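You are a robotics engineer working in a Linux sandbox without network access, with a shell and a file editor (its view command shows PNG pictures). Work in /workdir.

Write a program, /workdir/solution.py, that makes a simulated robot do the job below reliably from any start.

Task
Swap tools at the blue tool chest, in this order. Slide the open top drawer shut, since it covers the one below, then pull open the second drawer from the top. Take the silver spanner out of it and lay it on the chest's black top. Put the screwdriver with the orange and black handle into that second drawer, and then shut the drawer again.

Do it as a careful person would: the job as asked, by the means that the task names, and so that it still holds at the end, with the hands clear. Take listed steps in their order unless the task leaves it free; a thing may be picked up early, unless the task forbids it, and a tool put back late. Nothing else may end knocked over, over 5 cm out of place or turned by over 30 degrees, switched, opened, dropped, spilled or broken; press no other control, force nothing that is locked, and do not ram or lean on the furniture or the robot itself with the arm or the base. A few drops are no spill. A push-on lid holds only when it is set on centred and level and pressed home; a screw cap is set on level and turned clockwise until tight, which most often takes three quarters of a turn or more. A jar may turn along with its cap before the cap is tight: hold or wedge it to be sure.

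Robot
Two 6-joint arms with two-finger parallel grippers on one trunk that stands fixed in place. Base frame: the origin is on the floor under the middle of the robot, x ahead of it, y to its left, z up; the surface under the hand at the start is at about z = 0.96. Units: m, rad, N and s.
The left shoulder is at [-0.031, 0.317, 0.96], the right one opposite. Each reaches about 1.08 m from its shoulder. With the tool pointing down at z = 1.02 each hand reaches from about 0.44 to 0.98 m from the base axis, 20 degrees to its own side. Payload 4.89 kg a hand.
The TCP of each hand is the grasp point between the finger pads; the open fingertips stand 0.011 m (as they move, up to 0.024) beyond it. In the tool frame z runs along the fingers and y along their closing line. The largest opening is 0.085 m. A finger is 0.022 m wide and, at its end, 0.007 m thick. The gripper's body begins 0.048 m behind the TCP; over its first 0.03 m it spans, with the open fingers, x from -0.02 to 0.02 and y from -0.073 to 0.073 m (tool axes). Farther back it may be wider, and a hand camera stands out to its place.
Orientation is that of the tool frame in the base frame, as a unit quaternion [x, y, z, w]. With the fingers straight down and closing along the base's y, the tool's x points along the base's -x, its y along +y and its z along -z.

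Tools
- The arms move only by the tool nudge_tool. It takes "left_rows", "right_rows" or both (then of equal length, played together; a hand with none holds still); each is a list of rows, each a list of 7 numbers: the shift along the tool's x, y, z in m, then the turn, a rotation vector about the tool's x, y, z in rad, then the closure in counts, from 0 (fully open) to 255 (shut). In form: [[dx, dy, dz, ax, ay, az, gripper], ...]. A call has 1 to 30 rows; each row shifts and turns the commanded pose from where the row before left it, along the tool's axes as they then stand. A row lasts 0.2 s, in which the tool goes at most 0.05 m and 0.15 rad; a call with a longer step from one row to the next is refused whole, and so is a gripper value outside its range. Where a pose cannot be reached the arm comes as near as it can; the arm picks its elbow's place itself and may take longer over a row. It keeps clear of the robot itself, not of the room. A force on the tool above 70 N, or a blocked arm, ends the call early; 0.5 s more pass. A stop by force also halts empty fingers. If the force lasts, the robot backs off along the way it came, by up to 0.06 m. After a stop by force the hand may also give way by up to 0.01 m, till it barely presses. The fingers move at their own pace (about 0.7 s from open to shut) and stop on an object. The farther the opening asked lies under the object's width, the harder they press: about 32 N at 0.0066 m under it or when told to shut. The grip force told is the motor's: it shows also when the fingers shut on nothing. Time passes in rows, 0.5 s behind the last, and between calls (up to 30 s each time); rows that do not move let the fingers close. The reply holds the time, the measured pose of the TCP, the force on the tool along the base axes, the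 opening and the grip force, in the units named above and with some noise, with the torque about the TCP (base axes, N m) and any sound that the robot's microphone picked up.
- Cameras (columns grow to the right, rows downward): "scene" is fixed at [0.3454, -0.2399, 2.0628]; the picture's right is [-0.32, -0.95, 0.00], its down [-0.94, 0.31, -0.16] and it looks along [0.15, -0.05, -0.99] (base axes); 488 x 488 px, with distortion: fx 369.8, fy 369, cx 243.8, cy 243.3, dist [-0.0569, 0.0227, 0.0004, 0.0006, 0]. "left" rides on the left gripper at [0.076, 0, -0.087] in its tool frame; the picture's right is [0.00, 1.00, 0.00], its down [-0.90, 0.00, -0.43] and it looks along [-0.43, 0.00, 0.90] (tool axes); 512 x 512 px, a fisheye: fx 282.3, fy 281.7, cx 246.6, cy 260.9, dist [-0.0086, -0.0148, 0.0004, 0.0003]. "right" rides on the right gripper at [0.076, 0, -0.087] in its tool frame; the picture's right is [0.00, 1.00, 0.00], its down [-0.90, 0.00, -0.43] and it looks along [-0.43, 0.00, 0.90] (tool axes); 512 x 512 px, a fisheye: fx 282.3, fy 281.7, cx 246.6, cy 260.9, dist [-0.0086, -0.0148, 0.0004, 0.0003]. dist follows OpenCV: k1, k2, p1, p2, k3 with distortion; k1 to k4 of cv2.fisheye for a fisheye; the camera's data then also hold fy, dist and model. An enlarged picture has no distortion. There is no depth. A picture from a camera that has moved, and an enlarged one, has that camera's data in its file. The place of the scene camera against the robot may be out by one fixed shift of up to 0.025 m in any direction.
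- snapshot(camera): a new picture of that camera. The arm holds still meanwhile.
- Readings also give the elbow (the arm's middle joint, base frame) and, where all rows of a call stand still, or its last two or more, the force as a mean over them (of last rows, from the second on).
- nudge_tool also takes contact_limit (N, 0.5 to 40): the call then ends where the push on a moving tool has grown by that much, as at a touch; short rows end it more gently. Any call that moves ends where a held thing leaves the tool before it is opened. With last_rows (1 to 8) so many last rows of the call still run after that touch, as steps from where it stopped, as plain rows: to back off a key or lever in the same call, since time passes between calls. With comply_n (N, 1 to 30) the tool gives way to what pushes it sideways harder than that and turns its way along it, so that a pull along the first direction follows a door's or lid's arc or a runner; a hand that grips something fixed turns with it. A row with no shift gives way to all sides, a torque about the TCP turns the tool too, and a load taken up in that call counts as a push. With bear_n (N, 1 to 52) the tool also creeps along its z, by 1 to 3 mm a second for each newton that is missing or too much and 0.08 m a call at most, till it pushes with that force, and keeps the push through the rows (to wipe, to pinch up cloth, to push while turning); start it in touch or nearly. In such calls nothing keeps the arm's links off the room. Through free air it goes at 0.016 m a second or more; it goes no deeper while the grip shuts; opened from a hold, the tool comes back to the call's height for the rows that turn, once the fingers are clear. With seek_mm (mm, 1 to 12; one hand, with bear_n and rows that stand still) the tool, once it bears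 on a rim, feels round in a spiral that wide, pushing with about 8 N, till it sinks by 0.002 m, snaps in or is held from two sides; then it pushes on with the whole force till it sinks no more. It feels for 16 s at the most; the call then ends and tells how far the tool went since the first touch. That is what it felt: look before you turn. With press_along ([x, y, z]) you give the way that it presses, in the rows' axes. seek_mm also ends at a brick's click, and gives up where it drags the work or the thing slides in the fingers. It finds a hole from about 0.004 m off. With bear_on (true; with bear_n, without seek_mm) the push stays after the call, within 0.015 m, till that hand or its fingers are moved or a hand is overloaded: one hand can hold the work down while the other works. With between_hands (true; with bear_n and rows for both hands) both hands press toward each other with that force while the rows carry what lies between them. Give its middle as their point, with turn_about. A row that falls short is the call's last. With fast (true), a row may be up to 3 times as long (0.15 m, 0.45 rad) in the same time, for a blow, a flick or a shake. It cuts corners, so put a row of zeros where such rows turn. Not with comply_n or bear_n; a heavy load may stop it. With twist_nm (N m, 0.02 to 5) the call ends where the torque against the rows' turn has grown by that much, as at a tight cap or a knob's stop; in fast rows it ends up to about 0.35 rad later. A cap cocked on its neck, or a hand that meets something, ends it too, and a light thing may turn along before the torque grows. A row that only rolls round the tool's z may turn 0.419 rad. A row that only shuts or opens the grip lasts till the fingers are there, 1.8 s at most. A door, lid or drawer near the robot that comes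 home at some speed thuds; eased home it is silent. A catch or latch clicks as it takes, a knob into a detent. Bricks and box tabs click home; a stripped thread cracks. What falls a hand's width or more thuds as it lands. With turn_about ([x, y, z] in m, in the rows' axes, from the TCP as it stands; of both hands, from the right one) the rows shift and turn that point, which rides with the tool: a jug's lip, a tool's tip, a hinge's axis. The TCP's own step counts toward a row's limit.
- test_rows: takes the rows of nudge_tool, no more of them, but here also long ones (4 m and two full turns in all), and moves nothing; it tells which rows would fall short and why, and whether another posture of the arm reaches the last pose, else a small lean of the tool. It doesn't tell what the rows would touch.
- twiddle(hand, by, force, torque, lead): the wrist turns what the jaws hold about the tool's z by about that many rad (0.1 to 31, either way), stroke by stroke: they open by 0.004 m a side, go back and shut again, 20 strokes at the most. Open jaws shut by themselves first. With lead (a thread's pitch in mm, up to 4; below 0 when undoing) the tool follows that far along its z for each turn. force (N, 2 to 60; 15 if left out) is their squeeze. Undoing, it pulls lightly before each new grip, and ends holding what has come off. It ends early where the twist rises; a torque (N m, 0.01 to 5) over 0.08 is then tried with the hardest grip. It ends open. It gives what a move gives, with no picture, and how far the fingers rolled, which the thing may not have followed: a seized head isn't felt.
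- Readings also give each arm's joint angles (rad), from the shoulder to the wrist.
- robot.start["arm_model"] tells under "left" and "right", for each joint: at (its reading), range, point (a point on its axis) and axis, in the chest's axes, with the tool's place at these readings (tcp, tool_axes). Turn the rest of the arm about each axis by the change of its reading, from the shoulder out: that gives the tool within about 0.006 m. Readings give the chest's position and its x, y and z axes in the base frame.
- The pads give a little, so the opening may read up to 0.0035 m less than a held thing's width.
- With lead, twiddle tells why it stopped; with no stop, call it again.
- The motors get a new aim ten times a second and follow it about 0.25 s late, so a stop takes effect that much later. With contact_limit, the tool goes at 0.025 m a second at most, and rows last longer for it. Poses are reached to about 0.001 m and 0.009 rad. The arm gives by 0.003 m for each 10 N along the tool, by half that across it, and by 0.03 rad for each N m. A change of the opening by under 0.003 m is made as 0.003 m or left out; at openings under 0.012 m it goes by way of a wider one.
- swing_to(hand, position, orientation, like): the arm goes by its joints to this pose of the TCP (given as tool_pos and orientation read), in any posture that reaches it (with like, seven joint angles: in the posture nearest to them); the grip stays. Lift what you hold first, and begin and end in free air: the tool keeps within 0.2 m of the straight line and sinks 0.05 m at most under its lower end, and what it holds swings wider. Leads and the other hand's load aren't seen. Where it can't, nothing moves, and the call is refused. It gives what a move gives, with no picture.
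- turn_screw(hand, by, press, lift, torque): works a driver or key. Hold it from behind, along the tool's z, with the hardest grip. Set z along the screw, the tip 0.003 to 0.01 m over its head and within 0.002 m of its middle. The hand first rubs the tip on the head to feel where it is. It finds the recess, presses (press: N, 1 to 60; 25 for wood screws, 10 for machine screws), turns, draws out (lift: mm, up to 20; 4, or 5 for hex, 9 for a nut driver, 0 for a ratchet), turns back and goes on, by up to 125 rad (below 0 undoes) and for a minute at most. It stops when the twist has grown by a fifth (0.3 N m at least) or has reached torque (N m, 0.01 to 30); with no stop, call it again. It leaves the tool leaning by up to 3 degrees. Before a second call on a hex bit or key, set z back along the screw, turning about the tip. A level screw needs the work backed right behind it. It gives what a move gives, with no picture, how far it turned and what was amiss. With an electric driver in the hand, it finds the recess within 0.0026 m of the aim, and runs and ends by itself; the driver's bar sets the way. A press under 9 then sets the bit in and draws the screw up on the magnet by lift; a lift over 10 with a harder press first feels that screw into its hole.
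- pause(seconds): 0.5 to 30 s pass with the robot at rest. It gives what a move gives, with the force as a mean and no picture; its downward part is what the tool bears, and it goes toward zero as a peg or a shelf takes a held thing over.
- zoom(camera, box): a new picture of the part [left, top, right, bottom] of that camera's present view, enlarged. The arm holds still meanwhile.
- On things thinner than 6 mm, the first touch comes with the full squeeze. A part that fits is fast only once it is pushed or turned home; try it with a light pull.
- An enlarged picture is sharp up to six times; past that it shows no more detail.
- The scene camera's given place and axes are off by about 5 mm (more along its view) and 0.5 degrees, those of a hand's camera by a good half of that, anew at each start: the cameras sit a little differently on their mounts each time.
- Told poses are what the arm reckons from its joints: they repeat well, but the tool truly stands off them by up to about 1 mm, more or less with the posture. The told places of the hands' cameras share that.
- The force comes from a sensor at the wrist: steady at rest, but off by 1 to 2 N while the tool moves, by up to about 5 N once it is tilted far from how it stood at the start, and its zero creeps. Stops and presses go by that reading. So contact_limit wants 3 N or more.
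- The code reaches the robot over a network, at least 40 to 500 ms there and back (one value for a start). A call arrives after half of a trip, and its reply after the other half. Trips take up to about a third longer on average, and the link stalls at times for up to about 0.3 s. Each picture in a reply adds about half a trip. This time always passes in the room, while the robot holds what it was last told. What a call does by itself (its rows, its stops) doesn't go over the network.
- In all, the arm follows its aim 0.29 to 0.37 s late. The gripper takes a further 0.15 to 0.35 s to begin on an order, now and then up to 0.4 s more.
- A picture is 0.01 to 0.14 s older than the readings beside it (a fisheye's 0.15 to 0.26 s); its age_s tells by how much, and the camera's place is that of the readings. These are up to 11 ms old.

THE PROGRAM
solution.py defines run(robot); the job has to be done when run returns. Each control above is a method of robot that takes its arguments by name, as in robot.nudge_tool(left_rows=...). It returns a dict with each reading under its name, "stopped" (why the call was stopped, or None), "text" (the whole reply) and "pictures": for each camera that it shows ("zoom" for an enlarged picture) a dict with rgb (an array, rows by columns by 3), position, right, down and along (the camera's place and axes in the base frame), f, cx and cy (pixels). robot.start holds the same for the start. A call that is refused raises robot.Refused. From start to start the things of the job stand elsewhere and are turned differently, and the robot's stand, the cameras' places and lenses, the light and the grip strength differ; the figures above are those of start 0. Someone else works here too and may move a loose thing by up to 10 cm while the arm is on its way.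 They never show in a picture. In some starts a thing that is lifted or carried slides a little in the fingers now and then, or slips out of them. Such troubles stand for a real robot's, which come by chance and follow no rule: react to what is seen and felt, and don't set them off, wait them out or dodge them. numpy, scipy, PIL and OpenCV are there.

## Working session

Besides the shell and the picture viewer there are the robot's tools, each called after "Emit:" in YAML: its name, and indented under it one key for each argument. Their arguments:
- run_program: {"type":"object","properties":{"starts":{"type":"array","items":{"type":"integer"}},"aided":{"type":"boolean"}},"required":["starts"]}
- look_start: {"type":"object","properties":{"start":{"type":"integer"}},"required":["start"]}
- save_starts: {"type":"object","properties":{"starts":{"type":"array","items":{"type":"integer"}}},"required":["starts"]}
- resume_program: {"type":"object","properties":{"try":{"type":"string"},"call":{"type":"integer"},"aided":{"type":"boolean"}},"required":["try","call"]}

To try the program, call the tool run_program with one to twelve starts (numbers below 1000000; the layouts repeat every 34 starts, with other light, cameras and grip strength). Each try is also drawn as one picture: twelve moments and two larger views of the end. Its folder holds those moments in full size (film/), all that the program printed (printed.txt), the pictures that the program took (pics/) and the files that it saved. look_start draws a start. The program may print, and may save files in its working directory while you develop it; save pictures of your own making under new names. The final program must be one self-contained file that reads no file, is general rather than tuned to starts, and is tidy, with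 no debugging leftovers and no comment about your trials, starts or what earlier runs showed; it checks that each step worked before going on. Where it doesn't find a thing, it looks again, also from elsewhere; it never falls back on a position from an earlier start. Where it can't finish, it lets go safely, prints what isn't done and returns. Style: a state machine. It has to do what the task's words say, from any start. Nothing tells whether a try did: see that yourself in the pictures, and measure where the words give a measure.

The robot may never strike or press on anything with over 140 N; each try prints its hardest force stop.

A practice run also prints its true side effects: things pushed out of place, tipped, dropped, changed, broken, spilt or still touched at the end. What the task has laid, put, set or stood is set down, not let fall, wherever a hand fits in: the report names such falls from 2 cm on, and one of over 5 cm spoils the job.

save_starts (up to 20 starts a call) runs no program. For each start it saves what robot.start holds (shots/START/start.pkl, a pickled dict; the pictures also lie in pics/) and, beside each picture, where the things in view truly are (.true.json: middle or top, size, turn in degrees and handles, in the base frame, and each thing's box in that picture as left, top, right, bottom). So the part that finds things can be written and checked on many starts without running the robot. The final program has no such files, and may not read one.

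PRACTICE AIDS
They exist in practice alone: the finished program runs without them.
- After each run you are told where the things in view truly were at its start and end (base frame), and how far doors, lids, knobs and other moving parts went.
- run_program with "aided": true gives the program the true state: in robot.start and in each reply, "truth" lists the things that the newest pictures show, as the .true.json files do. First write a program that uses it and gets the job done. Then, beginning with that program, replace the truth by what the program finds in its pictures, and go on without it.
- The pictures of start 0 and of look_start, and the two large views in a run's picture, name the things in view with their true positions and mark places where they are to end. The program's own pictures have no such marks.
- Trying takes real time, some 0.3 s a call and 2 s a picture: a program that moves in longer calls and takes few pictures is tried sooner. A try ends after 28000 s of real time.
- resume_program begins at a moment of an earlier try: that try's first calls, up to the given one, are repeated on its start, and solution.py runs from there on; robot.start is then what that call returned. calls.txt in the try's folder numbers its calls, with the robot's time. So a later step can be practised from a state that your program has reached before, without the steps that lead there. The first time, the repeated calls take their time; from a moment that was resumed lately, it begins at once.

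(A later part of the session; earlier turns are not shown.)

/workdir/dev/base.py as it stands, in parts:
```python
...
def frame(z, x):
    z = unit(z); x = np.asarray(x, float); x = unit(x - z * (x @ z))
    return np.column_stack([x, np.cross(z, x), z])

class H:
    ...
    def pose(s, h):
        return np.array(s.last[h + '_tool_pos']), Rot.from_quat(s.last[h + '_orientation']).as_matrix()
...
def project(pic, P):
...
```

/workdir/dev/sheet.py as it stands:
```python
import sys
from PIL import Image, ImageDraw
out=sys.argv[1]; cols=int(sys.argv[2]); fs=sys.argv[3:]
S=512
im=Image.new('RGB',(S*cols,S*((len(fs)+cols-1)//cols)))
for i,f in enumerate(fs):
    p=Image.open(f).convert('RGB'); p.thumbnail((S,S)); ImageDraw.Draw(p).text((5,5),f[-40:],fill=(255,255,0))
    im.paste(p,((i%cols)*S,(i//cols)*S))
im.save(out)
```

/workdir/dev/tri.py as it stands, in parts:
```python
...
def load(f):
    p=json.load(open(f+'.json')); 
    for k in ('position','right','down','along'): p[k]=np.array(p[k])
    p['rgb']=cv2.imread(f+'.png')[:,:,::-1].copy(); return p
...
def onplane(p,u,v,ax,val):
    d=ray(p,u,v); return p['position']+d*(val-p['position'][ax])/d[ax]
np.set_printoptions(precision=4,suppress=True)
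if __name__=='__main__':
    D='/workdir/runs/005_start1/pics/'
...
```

```bash
cd /workdir; cut -c1-190 runs/006_start1/printed.txt | head -48; cat runs/006_start1/calls.txt | tail -32 | tr '\n' ';'; python3 dev/sheet.py /tmp/a.png 3 $(ls runs/006_start1/pics/*.png | tail -5)
```

```text
move ->[0.57 0.08 0.86] t 40.9 pos [0.5698, 0.0801, 0.8603] F [3.0, 1.6, -0.2] M [-0.11, 0.26, -0.08] w 0.0549 gf 0.1 q [0.745, 0.77, 0.0, 1.868, 3.512, 2.051, 2.025] stop None
move ->[0.6   0.08  0.823] t 43.0 pos [0.5999, 0.0802, 0.8229] F [5.3, 3.4, -0.4] M [0.06, 0.03, -0.29] w 0.0549 gf 0.1 q [0.75, 1.253, 0.0, 1.545, 4.365, 2.171, 1.574] stop None
move ->[0.66  0.08  0.823] t 46.7 pos [0.6602, 0.0798, 0.8222] F [5.2, 3.6, -0.8] M [0.07, -0.04, -0.3] w 0.0549 gf 0.0 q [0.679, 1.288, 0.0, 1.422, 4.28, 2.1, 1.574] stop None
     [('top to', -0.0), ('second', 0.0), ('third ', 0.0), ('fourth', 0.0), ('fifth ', 0.0)] []
grip 255 t 48.4 pos [0.6601, 0.0798, 0.8224] F [5.3, 3.6, -0.6] M [0.0, -0.3, -0.31] w 0.0236 gf 29.1 q [0.679, 1.293, 0.0, 1.417, 4.288, 2.1, 1.566] stop None
     [('top to', -0.0), ('second', 0.0), ('third ', 0.0), ('fourth', 0.0), ('fifth ', 0.0)] []
move ->[0.658 0.08  0.823] t 49.9 pos [0.6599, 0.0799, 0.8223] F [9.7, 3.0, -0.5] M [-0.24, -0.61, -0.28] w 0.0236 gf 28.7 q [0.681, 1.293, 0.0, 1.415, 4.288, 2.103, 1.562] stop None
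     [('top to', -0.0), ('second', 0.0002), ('third ', 0.0), ('fourth', 0.0), ('fifth ', 0.0)] []
move ->[0.656 0.08  0.823] t 51.0 pos [0.6587, 0.08, 0.8225] F [16.8, 5.5, -3.7] M [0.0, -0.97, -0.29] w 0.0236 gf 28.4 q [0.682, 1.292, 0.0, 1.417, 4.288, 2.108, 1.564] stop None
     [('top to', -0.0), ('second', 0.0012), ('third ', 0.0), ('fourth', 0.0), ('fifth ', 0.0)] []
move ->[0.654 0.08  0.823] t 52.0 pos [0.656, 0.0802, 0.8225] F [23.6, 7.7, -5.2] M [0.01, -0.92, -0.54] w 0.0236 gf 29.3 q [0.686, 1.286, 0.0, 1.428, 4.287, 2.112, 1.567] stop None
     [('top to', -0.0), ('second', 0.0039), ('third ', 0.0), ('fourth', 0.0), ('fifth ', 0.0)] []
move ->[0.65  0.08  0.823] t 53.3 pos [0.647, 0.0799, 0.8226] F [16.4, 6.1, -6.0] M [0.02, -0.97, -0.41] w 0.0236 gf 28.7 q [0.696, 1.279, 0.0, 1.45, 4.297, 2.121, 1.571] stop None
     [('top to', -0.0), ('second', 0.0128), ('third ', 0.0), ('fourth', 0.0), ('fifth ', 0.0)] []
move ->[0.64  0.08  0.823] t 54.5 pos [0.6373, 0.0799, 0.8224] F [9.8, 5.2, -8.3] M [-0.09, -0.95, -0.55] w 0.0236 gf 28.1 q [0.707, 1.271, 0.0, 1.473, 4.309, 2.129, 1.573] stop None
     [('top to', -0.0), ('second', 0.0227), ('third ', 0.0), ('fourth', 0.0), ('fifth ', 0.0)] []
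move ->[0.62  0.08  0.823] t 56.1 pos [0.6203, 0.0798, 0.8226] F [9.9, 3.5, -10.8] M [-0.22, -0.5, -0.27] w 0.0236 gf 28.7 q [0.724, 1.26, 0.0, 1.511, 4.334, 2.143, 1.576] stop None
     [('top to', -0.0), ('second', 0.0397), ('third ', 0.0), ('fourth', 0.0), ('fifth ', 0.0)] []
move ->[0.58  0.08  0.823] t 58.8 pos [0.5804, 0.08, 0.8226] F [9.4, 4.6, -15.1] M [-0.16, -0.62, -0.43] w 0.0236 gf 28.7 q [0.775, 1.246, 0.0, 1.58, 4.398, 2.19, 1.569] stop None
     [('top to', -0.0), ('second', 0.0795), ('third ', 0.0), ('fourth', 0.0)] []
move ->[0.55  0.08  0.823] t 61.0 pos [0.5492, 0.0798, 0.8226] F [9.3, 2.8, -17.9] M [-0.41, -0.57, -0.31] w 0.0236 gf 28.7 q [0.82, 1.236, 0.0, 1.627, 4.435, 2.239, 1.567] stop None
     [('top to', -0.0), ('second', 0.1108), ('third ', 0.0), ('fourth', 0.0)] []
grip 90 t 62.9 pos [0.549, 0.0798, 0.8227] F [5.3, 3.3, -0.6] M [0.09, 0.0, -0.26] w 0.0552 gf 0.0 q [0.82, 1.237, 0.0, 1.625, 4.433, 2.243, 1.571] stop None
     [('top to', -0.0), ('second', 0.1109), ('third ', 0.0), ('fourth', 0.0)] []
move ->[0.51  0.08  0.823] t 64.0 pos [0.5098, 0.0801, 0.8288] F [5.2, 3.5, -1.2] M [0.09, -0.09, -0.29] w 0.0552 gf 0.1 q [0.878, 1.204, 0.0, 1.698, 4.458, 2.297, 1.593] stop None
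move ->[0.51 0.08 0.9 ] t 65.3 pos [0.5097, 0.08, 0.8994] F [5.7, 3.4, -1.3] M [0.09, -0.1, -0.28] w 0.0552 gf 0.0 q [0.878, 1.047, 0.0, 1.777, 4.39, 2.297, 1.576] stop None
move ->[0.58 0.   0.95] t 69.5 pos [0.5787, -0.0008, 0.9507] F [0.6, 0.2, -0.3] M [-0.04, 0.1, 0.01] w 0.0853 gf 0.1 q [0.478, 0.463, 0.0, 1.497, 1.963, 1.574, 0.482] stop None
move ->[0.6 0.  0.9] t 72.0 pos [0.6005, 0.0009, 0.9007] F [0.9, 0.4, -0.3] M [-0.05, 0.12, 0.0] w 0.0 gf 23.3 q [0.517, 0.494, 0.0, 1.696, 2.445, 1.716, 0.501] stop None
move ->[0.612 0.    0.845] t 75.2 pos [0.6125, -0.0004, 0.8446] F [0.5, 0.2, -0.1] M [-0.03, 0.09, 0.02] w 0.0 gf 23.4 q [0.506, 0.592, 0.0, 1.71, 2.559, 1.714, 0.489] stop None
     [('top to', -0.0), ('second', 0.1109)] []
move ->[0.6   0.    0.845] t 76.6 pos [0.6006, 0.0004, 0.8456] F [5.4, 1.0, 0.6] M [-0.08, 0.19, -0.01] w 0.0 gf 19.1 q [0.517, 0.574, 0.0, 1.738, 2.571, 1.717, 0.501] stop None
     [('top to', -0.0), ('second', 0.112)] []
move ->[0.58  0.    0.845] t 78.2 pos [0.5804, 0.0003, 0.8459] F [4.4, 0.9, 1.2] M [-0.02, 0.2, 0.01] w 0.0 gf 18.9 q [0.532, 0.546, 0.0, 1.787, 2.592, 1.721, 0.517] stop None
     [('top to', -0.0), ('second', 0.1325)] []
move ->[0.5   0.    0.845] t 82.4 pos [0.4999, -0.0008, 0.8455] F [5.6, 1.6, 3.3] M [-0.08, 0.14, -0.02] w 0.0 gf 18.8 q [0.607, 0.445, 0.0, 1.963, 2.653, 1.74, 0.588] stop None
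     [('top to', -0.0), ('second', 0.2128), ('second', None)] []
move ->[0.42  0.    0.845] t 86.5 pos [0.4203, -0.0002, 0.8454] F [5.7, -0.5, 0.8] M [-0.12, 0.12, 0.0] w 0.0 gf 18.5 q [0.702, 0.354, 0.0, 2.103, 2.686, 1.763, 0.682] stop None
     [('top to', -0.0), ('second', 0.2925)] []
move ->[0.36  0.    0.845] t 89.8 pos [0.3586, -0.0003, 0.8453] F [5.0, -1.5, 2.1] M [-0.08, 0.11, 0.02] w 0.0 gf 19.1 q [0.791, 0.293, 0.0, 2.194, 2.695, 1.782, 0.77] stop None
     [('top to', -0.0), ('second', 0.3543), ('second', None)] []
move ->[0.37  0.    0.845] t 90.9 pos [0.3694, 0.0003, 0.844] F [0.9, 0.5, -0.2] M [-0.1, 0.14, -0.01] w 0.0 gf 23.7 q [0.773, 0.307, 0.0, 2.178, 2.695, 1.777, 0.754] stop None
move ->[0.37 0.   0.95] t 92.3 pos [0.3697, -0.0002, 0.9505] F [0.9, 0.3, -0.5] M [-0.05, 0.12, -0.01] w 0.0 gf 23.5 q [0.771, 0.103, 0.0, 2.068, 2.382, 1.775, 0.752] stop None
move ->[0.48 0.05 1.  ] t 94.0 pos [0.4801, 0.0496, 1.0] F [0.0, 0.1, -0.1] M [-0.02, 0.01, 0.0] w 0.0853 gf 0.2 q [0.627, 0.342, 0.0, 1.534, 1.874, 1.571, 0.628] stop None
[{'name': 'top tool chest drawer', 'centre': [0.819, 0.05, 0.872], 'handles': [[0.656, 0.05, 0.912]], 'moves': 'slides', 'axis': [-1.0, 0.0, 0.0], 'now': -0.0, 'shut_open': [0.0, 0.375]}, {'
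[{'name': 'top tool chest drawer', 'centre': [0.819, 0.05, 0.872], 'handles': [[0.656, 0.05, 0.912]], 'moves': 'slides', 'axis': [-1.0, 0.0, 0.0], 'now': -0.0, 'shut_open': [0.0, 0.375]}, {'
25 37.1 s snapshot;26 40.9 s nudge_tool;27 43.0 s nudge_tool;28 43.3 s snapshot;29 46.7 s nudge_tool;30 48.4 s nudge_tool;31 48.7 s snapshot;32 49.9 s nudge_tool;33 51.0 s nudge_tool;34 52.0 s nudge_tool;35 53.3 s nudge_tool;36 54.5 s nudge_tool;37 56.1 s nudge_tool;38 58.8 s nudge_tool;39 61.0 s nudge_tool;40 62.9 s nudge_tool;41 64.0 s nudge_tool;42 65.3 s nudge_tool;43 69.5 s nudge_tool;44 69.8 s snapshot;45 72.0 s nudge_tool;46 75.2 s nudge_tool;47 76.6 s nudge_tool;48 78.2 s nudge_tool;49 82.4 s nudge_tool;50 86.5 s nudge_tool;51 89.8 s nudge_tool;52 90.9 s nudge_tool;53 92.3 s nudge_tool;54 94.0 s nudge_tool;55 94.5 s snapshot;56 94.9 s snapshot;
```

View /tmp/a.png

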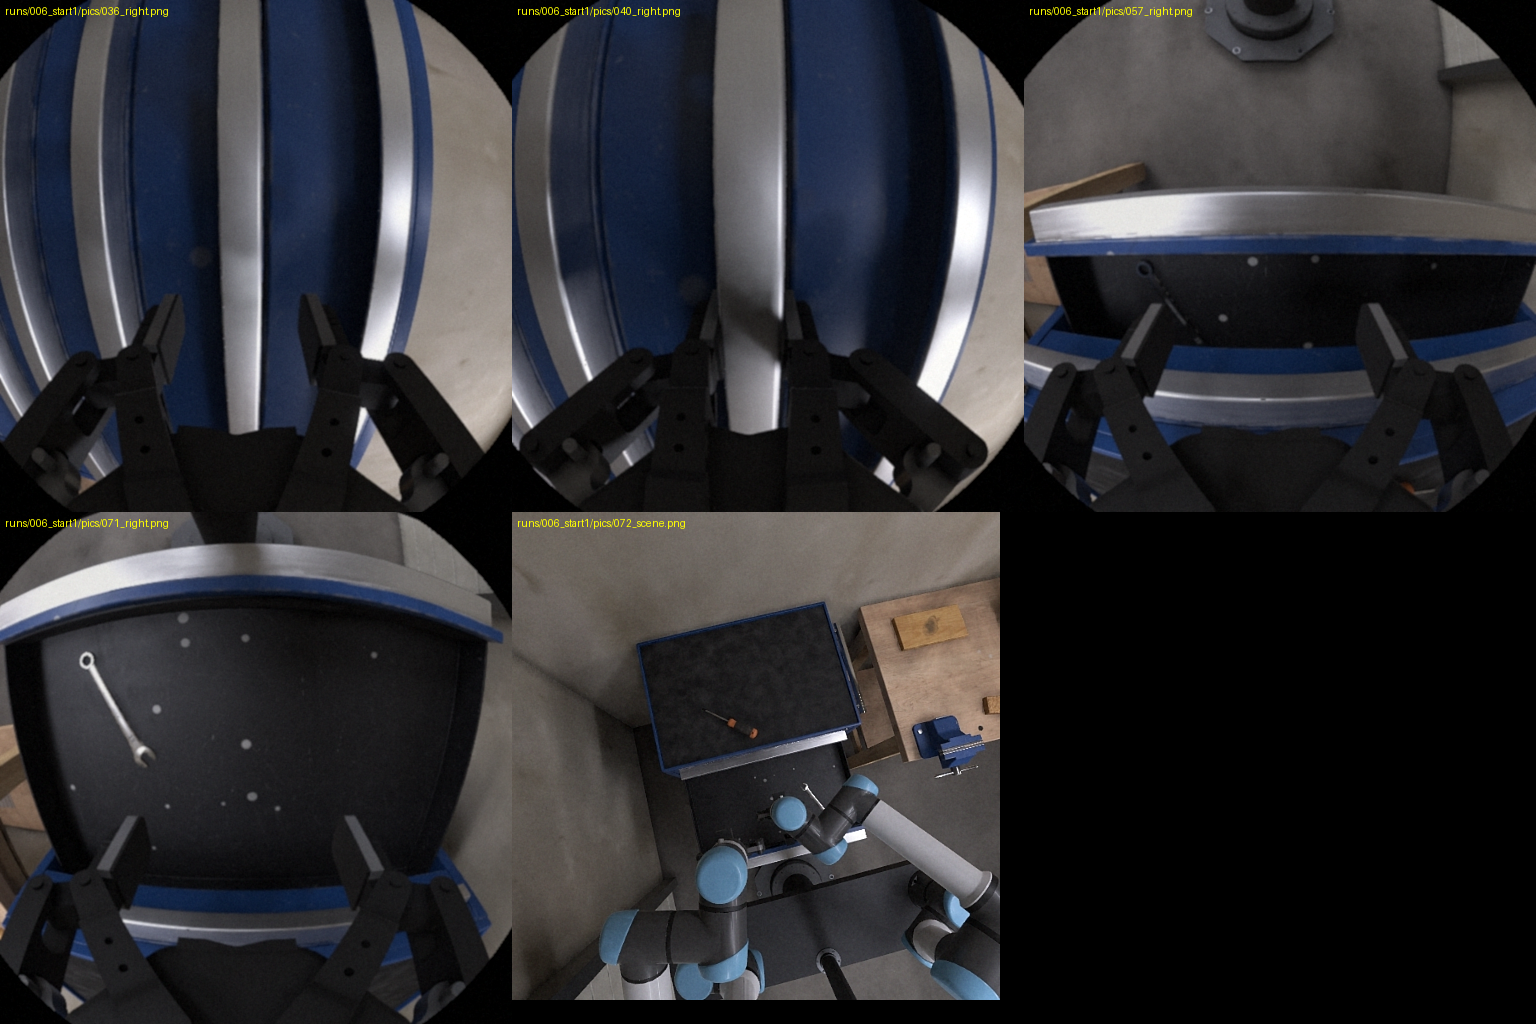

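```bash
cd /workdir/dev; cat > ortho.py <<'EOF'
from tri import *
def ortho(p,z,x0,x1,y0,y1,res,grid=0.1,gain=1.6):
    xs=np.arange(x1,x0,-res);ys=np.arange(y1,y0,-res)
    X,Y=np.meshgrid(xs,ys,indexing='ij')
    uv=project(p,np.c_[X.ravel(),Y.ravel(),np.full(X.size,z)]).astype(np.float32).reshape(*X.shape,2)
    im=cv2.remap(p['rgb'],uv[...,0],uv[...,1],cv2.INTER_CUBIC)
    im=np.clip(255*(im/255.)**(1/gain),0,255).astype(np.uint8)
    if grid:
        for x in np.arange(np.ceil(x0/grid)*grid,x1,grid):
            r=int(round((x1-x)/res)); im[r:r+1,::4]=(0,255,0); cv2.putText(im,'%.2f'%x,(0,r),0,0.35,(255,255,0))
        for y in np.arange(np.ceil(y0/grid)*grid,y1,grid):
            c=int(round((y1-y)/res)); im[::4,c:c+1]=(0,255,0); cv2.putText(im,'%.2f'%y,(c,10),0,0.35,(255,255,0))
    return im
if __name__=='__main__':
    L=lambda s,c:load(f'/workdir/shots/{s}/pics/000_{c}')
    a=[ortho(L(s,c),0.7975,-0.2,0.6,-0.8,0.8,0.002) for s,c in [(22,'scene'),(22,'right'),(0,'scene'),(0,'left')]]
    cv2.imwrite('/tmp/a.png',np.vstack([np.hstack(a[:2]),np.hstack(a[2:])])[:,:,::-1])
EOF
python3 ortho.py
```

```text
(no output)
```

View /tmp/a.png

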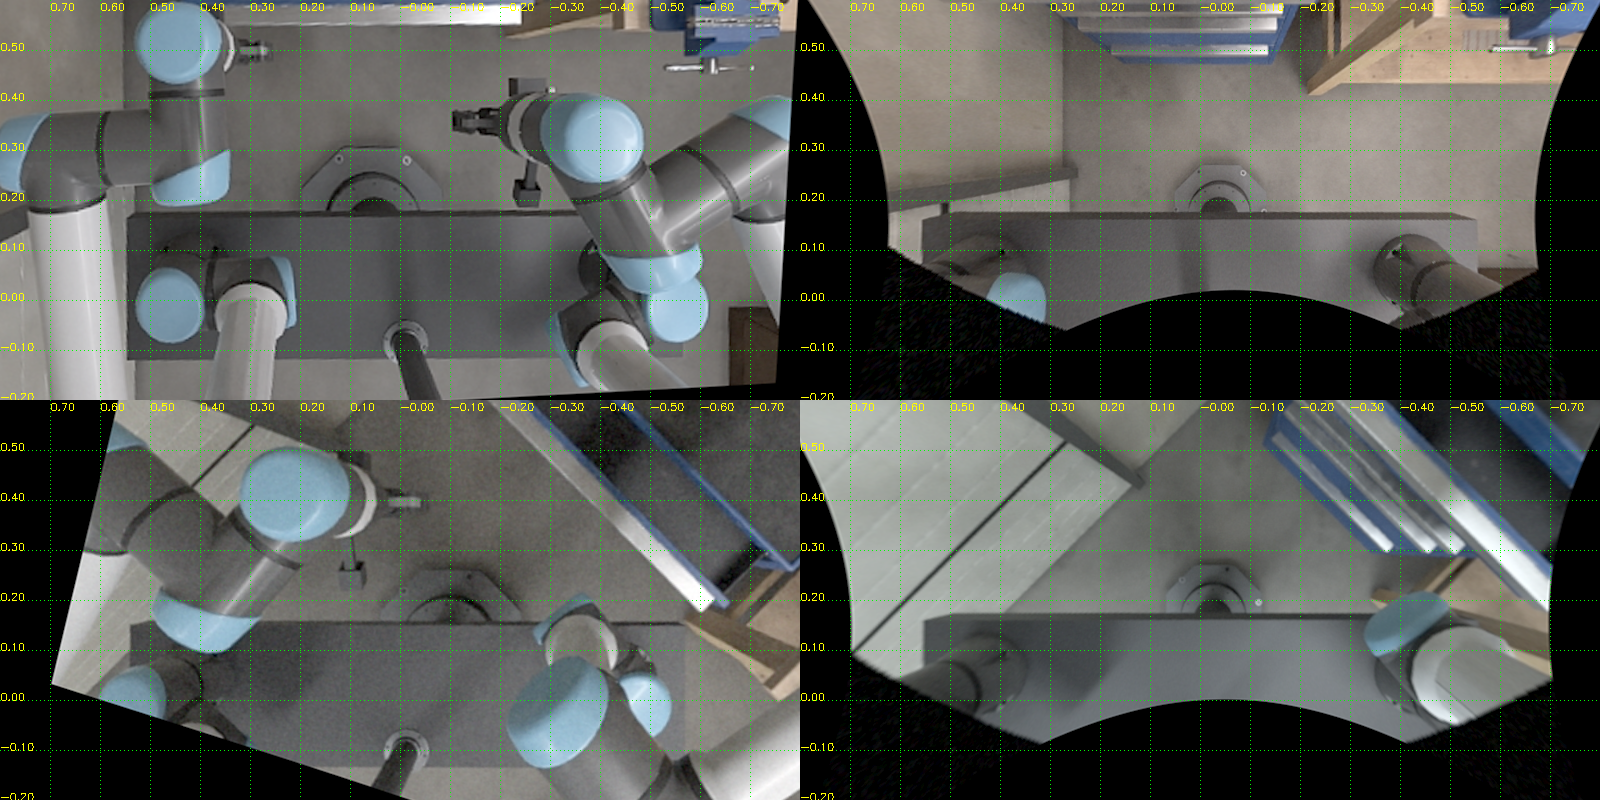

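```bash
cd /workdir/dev; cat > rim.py <<'EOF'
from ortho import *
import pickle
def truth(s):
    th={}
    for c in ['scene','left','right']:
        for t in json.load(open(f'/workdir/shots/{s}/pics/000_{c}.true.json'))['things']: th[t['name']]=t
    return th
def blue(rgb):
    r,g,b=[rgb[...,i].astype(np.float32) for i in range(3)]
    return (b-r)/(b+r+20)
if __name__=='__main__':
  rows=[]
  for s in range(1,34):
    t=truth(s)['tool chest top']['top']; d=pickle.load(open(f'/workdir/shots/{s}/start.pkl','rb'))
    for c in ('left','right'):
        p=d['pictures'][c]; B=blue(p['rgb'])
        # front rim inner edge: apparent position on plane 0.96
        offs=np.arange(0.17,0.26,0.001); ys=np.linspace(-0.25,0.25,51)
        P=np.array([[t[0]-o,t[1]+y,0.96] for o in offs for y in ys]); uv=project(p,P).astype(np.float32).reshape(len(offs),len(ys),2)
        pr=np.percentile(cv2.remap(B,uv[...,0],uv[...,1],cv2.INTER_LINEAR),65,axis=1)
        i=np.argmax(np.gradient(pr)[:55]); 
        slope=(t[0]-offs[i]-p['position'][0])/(p['position'][2]-0.96)
        rows.append((slope,offs[i],pr.max(),pr[:10].mean()))
  rows=np.array(rows); A=np.c_[np.ones(len(rows)),-rows[:,0]]
  x=np.linalg.lstsq(A,rows[:,1],rcond=None)[0]; print('edge u, height above top',x,'resid',np.std(A@x-rows[:,1])); print(rows[:,2].min(),rows[:,2].max(),rows[:,3].min(),rows[:,3].max())
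  D='/workdir/runs/005_start1/pics/'
  a=ortho(load('/workdir/runs/006_start1/pics/071_right'),0.839,0.25,0.75,-0.3,0.4,0.001,0.05)
  b=ortho(load('/workdir/shots/2/pics/000_left'),0.972,0.5,1.0,-0.2,0.5,0.001,0.05)
  cv2.imwrite('/tmp/a.png',np.hstack([a[:500,:700],b[:500,:700]])[:,:,::-1])
  e=load(D+'004_right');f=load(D+'007_right');g=load(D+'010_right')
  print('side wall top',onplane(e,140,243,1,-0.255),onplane(e,20,237,1,-0.255), onplane(f,1184-1024,232,1,-0.255))
  print('panel',onplane(e,139,263,1,-0.264),onplane(e,168,270,1,-0.264),onplane(e,150,141,1,-0.264))
EOF
python3 rim.py
```

```text
edge u, height above top [0.2249 0.0129] resid 0.004293389601080402
0.4414323568344116 0.5376121997833252 -0.07946402579545975 0.040344830602407455
side wall top [ 0.5902 -0.255   0.9158] [ 0.7073 -0.255   0.9069] [ 0.579  -0.255   0.9103]
panel [ 0.5864 -0.264   0.9306] [ 0.5673 -0.264   0.9349] [ 0.5884 -0.264   0.843 ]
```

View /tmp/a.png

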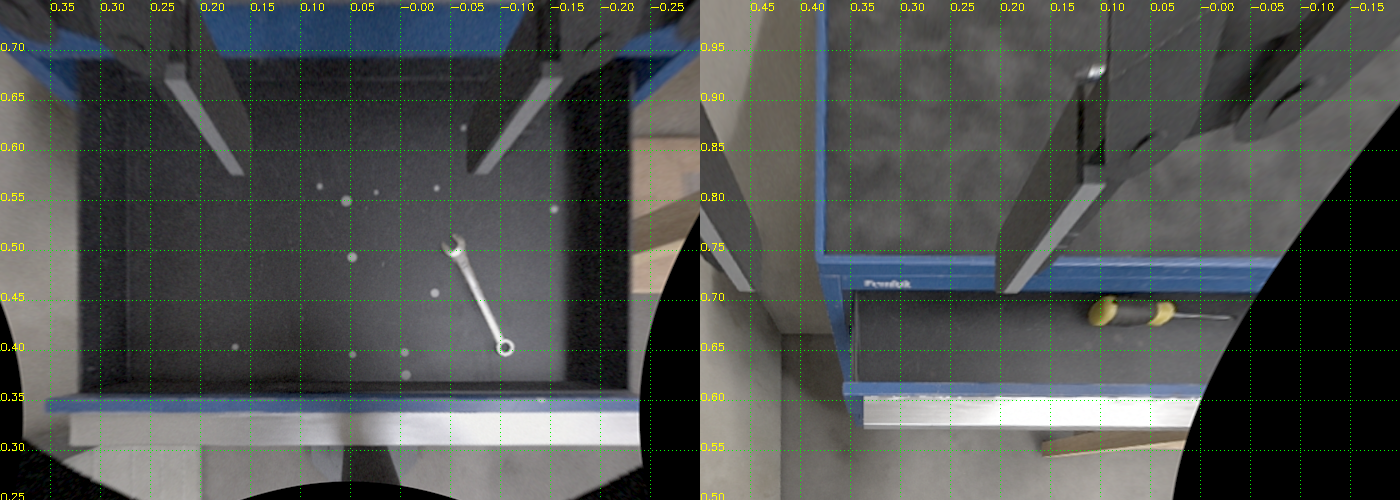

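```bash
cd /workdir/dev; cat > p1_core.py <<'EOF'
"""Swap the spanner and the screwdriver at the blue tool chest.

A state machine (class Job) shuts the top drawer, opens the second one, moves the
spanner to the top and the screwdriver into the drawer, and shuts the drawer again.
Things are found in the pictures, heights and stops are felt with the wrist sensor,
and every move is first checked against a model of the arm and of the chest.
"""
import itertools
import math
from collections import namedtuple

import cv2
import numpy as np
from scipy.optimize import minimize
from scipy.spatial.transform import Rotation

UP = np.array([0.0, 0.0, 1.0])

# The build of the chest, in its own frame: u runs out of its front, v along its
# width, z up from the floor; the origin lies under the middle of the top.
TOP_Z = 0.96
RIM_Z = 0.972
RIM_INNER = (0.222, 0.332)
BODY = (0.230, 0.340)
PANEL_U = (0.213, 0.227)        # back and face of a shut drawer's front panel
PANEL_V = 0.313
PULL_U = 0.261                  # face of a shut drawer's pull
PULL_V = 0.292
PULL_HEIGHT = 0.0235
PULL_Z = (0.917, 0.8235)        # middles of the top and of the second pull
PANEL_Z = (0.933, 0.8395)       # upper edges of their front panels
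FLOOR_Z = 0.759                 # the second drawer's liner
WALL_Z = 0.822                  # upper edge of its side walls
INSIDE_V = 0.298
TRAVEL = 0.375

# The robot's mounting plate and camera pole, as boxes in the base frame.
PLATE = ((-0.12, -0.55, 0.75), (0.16, 0.55, 0.80))
POLE = ((-0.11, -0.03, 0.80), (-0.05, 0.03, 2.0))
FULL_OPENING = 0.085

Pose = namedtuple("Pose", "point axes")


class Trouble(Exception):
    """A step did not work out."""


# ---------------------------------------------------------------- geometry

def unit(vector):
    vector = np.asarray(vector, float)
    return vector / np.linalg.norm(vector)


def cross(a, b):
    return np.array([a[1] * b[2] - a[2] * b[1], a[2] * b[0] - a[0] * b[2], a[0] * b[1] - a[1] * b[0]])


def turn(axis, angle):
    return Rotation.from_rotvec(np.asarray(axis, float) * angle).as_matrix()


def turn_between(axes_a, axes_b):
    """Rotation vector, in the first axes, that leads to the second."""
    return Rotation.from_matrix(axes_a.T @ axes_b).as_rotvec()


def tool_axes(fingers, camera_side):
    """Tool orientation with z along `fingers` and x as near as can be to `camera_side`."""
    z = unit(fingers)
    x = unit(camera_side - z * (z @ camera_side))
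    return np.column_stack([x, cross(z, x), z])


def shifted(pose, shift):
    return Pose(pose.point + shift, pose.axes)


def box_distances(points, boxes):
    """Distance of each point from the nearest box; below zero inside one."""
    beyond = np.maximum(boxes[None, :, 0] - points[:, None], points[:, None] - boxes[None, :, 1])
    outside = np.linalg.norm(np.maximum(beyond, 0), axis=2)
    return (outside + np.minimum(beyond.max(axis=2), 0)).min(axis=1)


def sphere_chain(start, end, radius, count):
    return np.column_stack([np.linspace(start, end, count), np.full(count, radius)])


class Chest:
    """Where the chest stands and how far its two upper drawers are out."""

    def __init__(self, x, y, heading):
        self.origin = np.array([x, y, 0.0])
        self.heading = heading
        self.axes = turn(UP, heading)
        self.out, self.side = self.axes[:, 0], self.axes[:, 1]
        self.drawn = [0.0, 0.0]

    def at(self, u, v, z):
        return self.to_base(np.array([u, v, z], float))

    def to_base(self, points):
        return points @ self.axes.T + self.origin

    def to_local(self, points):
        return (points - self.origin) @ self.axes

    def boxes(self, sunk=0.0):
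        """The chest's parts as boxes; `sunk` lowers the two surfaces that things lie on."""
        (depth, width), (rim_u, rim_v) = BODY, RIM_INNER
        top, second = self.drawn
        parts = [((-depth, -width, 0), (depth, width, TOP_Z - sunk)),
                 ((rim_u, -width, 0.9), (depth, width, RIM_Z)),
                 ((-depth, -width, 0.9), (-rim_u, width, RIM_Z)),
                 ((-depth, rim_v, 0.9), (depth, width, RIM_Z)),
                 ((-depth, -width, 0.9), (depth, -rim_v, RIM_Z)),
                 ((0, -PULL_V, 0), (PULL_U, PULL_V, FLOOR_Z - 0.015)),
                 ((0, -PANEL_V, PANEL_Z[1]), (PANEL_U[1] + top, PANEL_V, PANEL_Z[0])),
                 ((0, -PANEL_V, 0.74), (PANEL_U[1] + second, PANEL_V, FLOOR_Z - sunk)),
                 ((PANEL_U[0] + second, -PANEL_V, 0.74), (PANEL_U[1] + second, PANEL_V, PANEL_Z[1])),
                 ((0, INSIDE_V, 0.74), (PANEL_U[1] + second, PANEL_V, WALL_Z)),
                 ((0, -PANEL_V, 0.74), (PANEL_U[1] + second, -INSIDE_V, WALL_Z))]
        for drawn, z in zip(self.drawn, PULL_Z):
            parts.append(((PANEL_U[1] + drawn, -PULL_V, z - PULL_HEIGHT / 2),
                          (PULL_U + drawn, PULL_V, z + PULL_HEIGHT / 2)))
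        return np.array(parts, float)

    def free_travel(self):
        """How far the second drawer can come out and still stay clear of the robot's plate."""
        front = np.array([[PANEL_U[1], v, FLOOR_Z] for v in np.linspace(-PANEL_V, PANEL_V, 64)])
        for drawn in np.arange(0.0, TRAVEL - 0.02, 0.005):
            if box_distances(self.to_base(front) + drawn * self.out, np.array([PLATE])).min() < 0.015:
                break
        return drawn


# ---------------------------------------------------------------- the hand and the arm

def link_swing(opening):
    """Angle of a finger's link from the tool's axis."""
    return math.asin((opening / 2 - 0.0057) / 0.0575)


def tip_reach(opening):
    """How far the fingertips stand beyond the TCP."""
    return 0.0575 * math.cos(link_swing(opening)) - 0.033


def finger_outline(opening):
    """A finger from its tip to its root, as (half width in x, y, z, radius) in the tool frame."""
    y, z = opening / 2, tip_reach(opening)
    crank = 0.579 - link_swing(opening)
    knuckle = np.array([y + 0.0245, z - 0.051])
    root = np.array([0.0306 + 0.0317 * math.cos(crank), -0.083 + 0.0317 * math.sin(crank)])
    return [(0.007, y + 0.004, z - 0.004, 0.004), (0.007, y + 0.004, z - 0.015, 0.005),
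            (0.007, y + 0.007, z - 0.028, 0.007), (0.013, y + 0.008, z - 0.044, 0.007),
            (0.007, *knuckle, 0.007), (0.007, *(knuckle + root) / 2, 0.008), (0.007, *root, 0.009)]


def hand_spheres(opening):
    """Spheres (x, y, z, radius) in the tool frame that cover gripper, camera and flange."""
    fingers = [(a * x, b * y, z, radius)
               for x, y, z, radius in finger_outline(opening) for a in (-1, 1) for b in (-1, 1)]
    body = [(0, 0.015, -0.088, 0.031), (0, -0.015, -0.088, 0.031), (0, 0, -0.115, 0.04),
            (0, 0, -0.15, 0.045), (0, 0, -0.195, 0.045), (-0.043, 0, -0.14, 0.02),
            (0.082, 0, -0.1, 0.026), (0.05, 0, -0.115, 0.018)]
    return np.array(fingers + body)


class ArmModel:
    """Kinematics of one arm in its elbow-up posture; the left arm mirrors the right."""

    def __init__(self, start, side):
        model = start["arm_model"][side]
        chest = np.array(start["chest position"])
        points = np.array(model["point"]) + chest
        axes = np.array(model["axis"])
        self.mirror = np.array([1.0, -1.0 if side == "left" else 1.0, 1.0])
        self.shoulder = points[0] * self.mirror
        self.upper = np.linalg.norm(cross(points[3] - points[1], axes[1]))
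        self.fore = np.linalg.norm(cross(points[4] - points[3], axes[1]))
        self.offset = abs((points[5] - points[0]) @ axes[1])
        self.wrist = abs((points[6] - points[5]) @ axes[5])
        self.tool = abs((np.array(model["tcp"]) + chest - points[5]) @ axes[6])
        self.limits = np.delete(np.array(model["range"]), 2, axis=0)

    def solve(self, pose):
        """Joint angles and spheres along the links for a pose; None if it is out of reach."""
        x, z = pose.axes[:, 0] * self.mirror, pose.axes[:, 2] * self.mirror
        centre = pose.point * self.mirror - self.tool * z
        dx, dy, height = centre - self.shoulder
        if math.hypot(dx, dy) < self.offset + 0.03:
            return None
        radius = math.sqrt(dx * dx + dy * dy - self.offset ** 2)
        pan = math.atan2(dy, dx) - math.atan2(self.offset, radius)
        ahead = np.array([math.cos(pan), math.sin(pan), 0.0])
        across = cross(UP, ahead)
        if abs(z @ across) > 0.97:
            return None
        link = unit(cross(z, across))
        far, high = radius - self.wrist * (link @ ahead), height - self.wrist * link[2]
        bend = (far * far + high * high - self.upper ** 2 - self.fore ** 2) / (2 * self.upper * self.fore)
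        if abs(bend) > 1:
            return None
        bend = math.acos(bend)
        lift = math.atan2(far, high) - math.atan2(self.fore * math.sin(bend), self.upper + self.fore * bend_cos(bend))
        joints = np.array([pan, lift, bend, lift + bend - math.atan2(-link[2], link @ ahead),
                           math.acos(z @ across), math.atan2(-x @ cross(z, link), -x @ link)])
        elbow = self.shoulder + self.upper * (math.sin(lift) * ahead + math.cos(lift) * UP)
        first = self.shoulder + far * ahead + high * UP
        spheres = np.vstack([sphere_chain(elbow, first, 0.052, 7),
                             sphere_chain(elbow, elbow + self.offset * across, 0.075, 2),
                             sphere_chain(first, centre - self.wrist * link, 0.06, 3),
                             sphere_chain(centre - 0.5 * self.wrist * link, centre, 0.06, 2)])
        spheres[:, :3] *= self.mirror
        return joints, spheres

    def margin(self, joints):
        """Angle left to the nearest joint limit, or to the stretched elbow."""
        return min((joints - self.limits[:, 0]).min(), (self.limits[:, 1] - joints).min(), joints[2] - 0.15)
EOF
sed -i 's/self.fore \* bend_cos(bend))/self.fore * math.cos(bend))/' p1_core.py
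cat > reach.py <<'EOF'
from p1_core import *
from rim import truth
import pickle
d=pickle.load(open('/workdir/shots/0/start.pkl','rb'))
M={s:ArmModel(d,s) for s in ('left','right')}
for s,m in M.items():
    print(m.solve(Pose(np.array(d[s+'_tool_pos']),Rotation.from_quat(d[s+'_orientation']).as_matrix()))[0].round(3), d[s+'_joint angles'], m.upper,m.fore,m.offset,m.wrist,m.tool)
print(M['right'].solve(Pose(np.array([0.47,-0.29,0.92]),tool_axes([0.3,1,-0.5],np.array([0,-1.,0]))))[0].round(3))
def best(c,yaw):
    out=[]
    e=np.array([math.cos(yaw),math.sin(yaw),0])
    for s,m in M.items():
      for sg in (1,-1):
        for a in range(-60,36,5):
          for b in (0,-8,8,-15,15,-22,22):
            R=tool_axes(-UP,sg*e); R=turn(R[:,0],math.radians(b))@R@turn([0,1,0],math.radians(-a))
            r=m.solve(Pose(c+np.array([0,0,0.008]),R))
            if r is None or m.margin(r[0])<0.15: continue
            out.append((abs(a)+3*abs(b),s,sg,a,b))
    return min(out) if out else None
rng=np.random.default_rng(0)
for s in range(34):
    T=truth(s);t=T['cross screwdriver']; c=np.array(t['handles'][0]); y=math.radians(t['yaw'])
    top=T['tool chest top']; ch=Chest(*top['top'][:2],math.radians(top['yaw']-90))
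    print(s,c,t['yaw'],best(c,y),' +7cm:',best(c-0.07*ch.out,y), round(ch.free_travel(),3))
EOF
python3 reach.py
```

```text
[0.723 0.203 1.007 1.209 1.569 0.725] [0.723, 0.202, 0.0, 1.009, 1.211, 1.569, 0.724] 0.4250210949502334 0.39194705095480087 0.13396786000000002 0.10007901000000002 0.24204936999999999
[-0.867 -0.116  1.5    1.384  1.571 -0.867] [-0.867, -0.115, 0.0, 1.499, 1.384, 1.571, -0.867] 0.4250212100223616 0.39197954413016894 0.1339869 0.09988245000000004 0.2420338800000002
[-0.609  0.003  2.463  1.888  0.542 -2.829]
0 [ 0.703 -0.724  0.975] 140.0 (0, 'right', 1, 0, 0)  +7cm: (0, 'right', 1, 0, 0) 0.18
1 [0.764 0.097 0.975] 50.0 (0, 'left', -1, 0, 0)  +7cm: (0, 'left', -1, 0, 0) 0.35
2 [ 0.934 -0.027  0.975] 90.0 (50, 'right', 1, -50, 0)  +7cm: None 0.35
3 [0.855 0.02  0.975] -173.0 (5, 'left', -1, -5, 0)  +7cm: (25, 'left', -1, -25, 0) 0.35
4 [ 0.968 -0.018  0.975] -126.0 (35, 'right', -1, -35, 0)  +7cm: (84, 'right', -1, -60, -8) 0.35
5 [0.964 0.052 0.975] 141.0 (25, 'left', -1, -25, 0)  +7cm: (45, 'left', -1, -45, 0) 0.35
6 [ 1.004 -0.11   0.975] 48.0 (35, 'right', -1, 35, 0)  +7cm: (100, 'right', 1, -55, -15) 0.35
7 [0.86  0.146 0.975] -10.0 (0, 'left', -1, 0, 0)  +7cm: (10, 'left', -1, 10, 0) 0.35
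8 [0.916 0.056 0.975] -170.0 (15, 'left', -1, -15, 0)  +7cm: (35, 'left', -1, -35, 0) 0.35
9 [ 0.9   -0.045  0.975] 49.0 (15, 'right', -1, 15, 0)  +7cm: (30, 'right', -1, 30, 0) 0.35
10 [0.842 0.117 0.975] 11.0 (0, 'left', -1, 0, 0)  +7cm: (10, 'left', -1, 10, 0) 0.35
11 [0.987 0.129 0.975] -112.0 (66, 'left', -1, 0, -22)  +7cm: None 0.35
12 [ 0.771 -0.036  0.975] 98.0 (0, 'left', -1, 0, 0)  +7cm: (0, 'right', -1, 0, 0) 0.35
13 [0.923 0.164 0.975] -115.0 (24, 'left', -1, 0, -8)  +7cm: (66, 'left', -1, 0, -22) 0.35
14 [0.86  0.237 0.975] -89.0 (0, 'left', -1, 0, 0)  +7cm: (20, 'left', -1, 20, 0) 0.35
15 [ 0.973 -0.154  0.975] 138.0 (35, 'right', -1, -35, 0)  +7cm: (106, 'right', -1, -40, 22) 0.35
16 [0.82  0.048 0.975] -34.0 (0, 'left', -1, 0, 0)  +7cm: (10, 'left', -1, 10, 0) 0.35
17 [0.856 0.072 0.975] 170.0 (0, 'left', 1, 0, 0)  +7cm: (15, 'left', 1, 15, 0) 0.35
18 [0.741 0.093 0.975] 28.0 (0, 'left', -1, 0, 0)  +7cm: (0, 'left', -1, 0, 0) 0.35
19 [0.803 0.025 0.975] 108.0 (0, 'left', -1, 0, 0)  +7cm: (10, 'left', -1, -10, 0) 0.35
20 [ 0.799 -0.111  0.975] 4.0 (0, 'right', -1, 0, 0)  +7cm: (0, 'right', -1, 0, 0) 0.35
21 [0.9   0.14  0.975] 35.0 (5, 'left', -1, 5, 0)  +7cm: (30, 'left', -1, 30, 0) 0.35
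22 [0.891 0.119 0.975] -164.0 (5, 'left', -1, -5, 0)  +7cm: (25, 'left', -1, -25, 0) 0.35
23 [ 0.831 -0.235  0.975] 89.0 (0, 'right', -1, 0, 0)  +7cm: (0, 'right', -1, 0, 0) 0.35
24 [0.811 0.006 0.975] -99.0 (0, 'left', -1, 0, 0)  +7cm: (20, 'right', -1, -20, 0) 0.35
25 [0.821 0.094 0.975] -20.0 (0, 'left', -1, 0, 0)  +7cm: (5, 'left', -1, 5, 0) 0.35
26 [0.817 0.043 0.975] 21.0 (0, 'left', -1, 0, 0)  +7cm: (15, 'left', -1, 15, 0) 0.35
27 [0.929 0.034 0.975] 116.0 (25, 'left', -1, -25, 0)  +7cm: (50, 'left', -1, -50, 0) 0.35
28 [0.87  0.093 0.975] -165.0 (5, 'left', -1, -5, 0)  +7cm: (20, 'left', -1, -20, 0) 0.35
29 [ 0.933 -0.045  0.975] -6.0 (20, 'right', -1, 20, 0)  +7cm: (40, 'right', 1, -40, 0) 0.35
30 [0.915 0.135 0.975] -40.0 (10, 'left', -1, 10, 0)  +7cm: (25, 'left', -1, 25, 0) 0.35
31 [ 0.804 -0.219  0.975] -7.0 (0, 'right', -1, 0, 0)  +7cm: (0, 'right', -1, 0, 0) 0.35
32 [0.933 0.098 0.975] 111.0 (20, 'left', -1, -20, 0)  +7cm: (50, 'left', -1, -50, 0) 0.35
33 [0.994 0.048 0.975] -133.0 (50, 'right', -1, -50, 0)  +7cm: None 0.35
```

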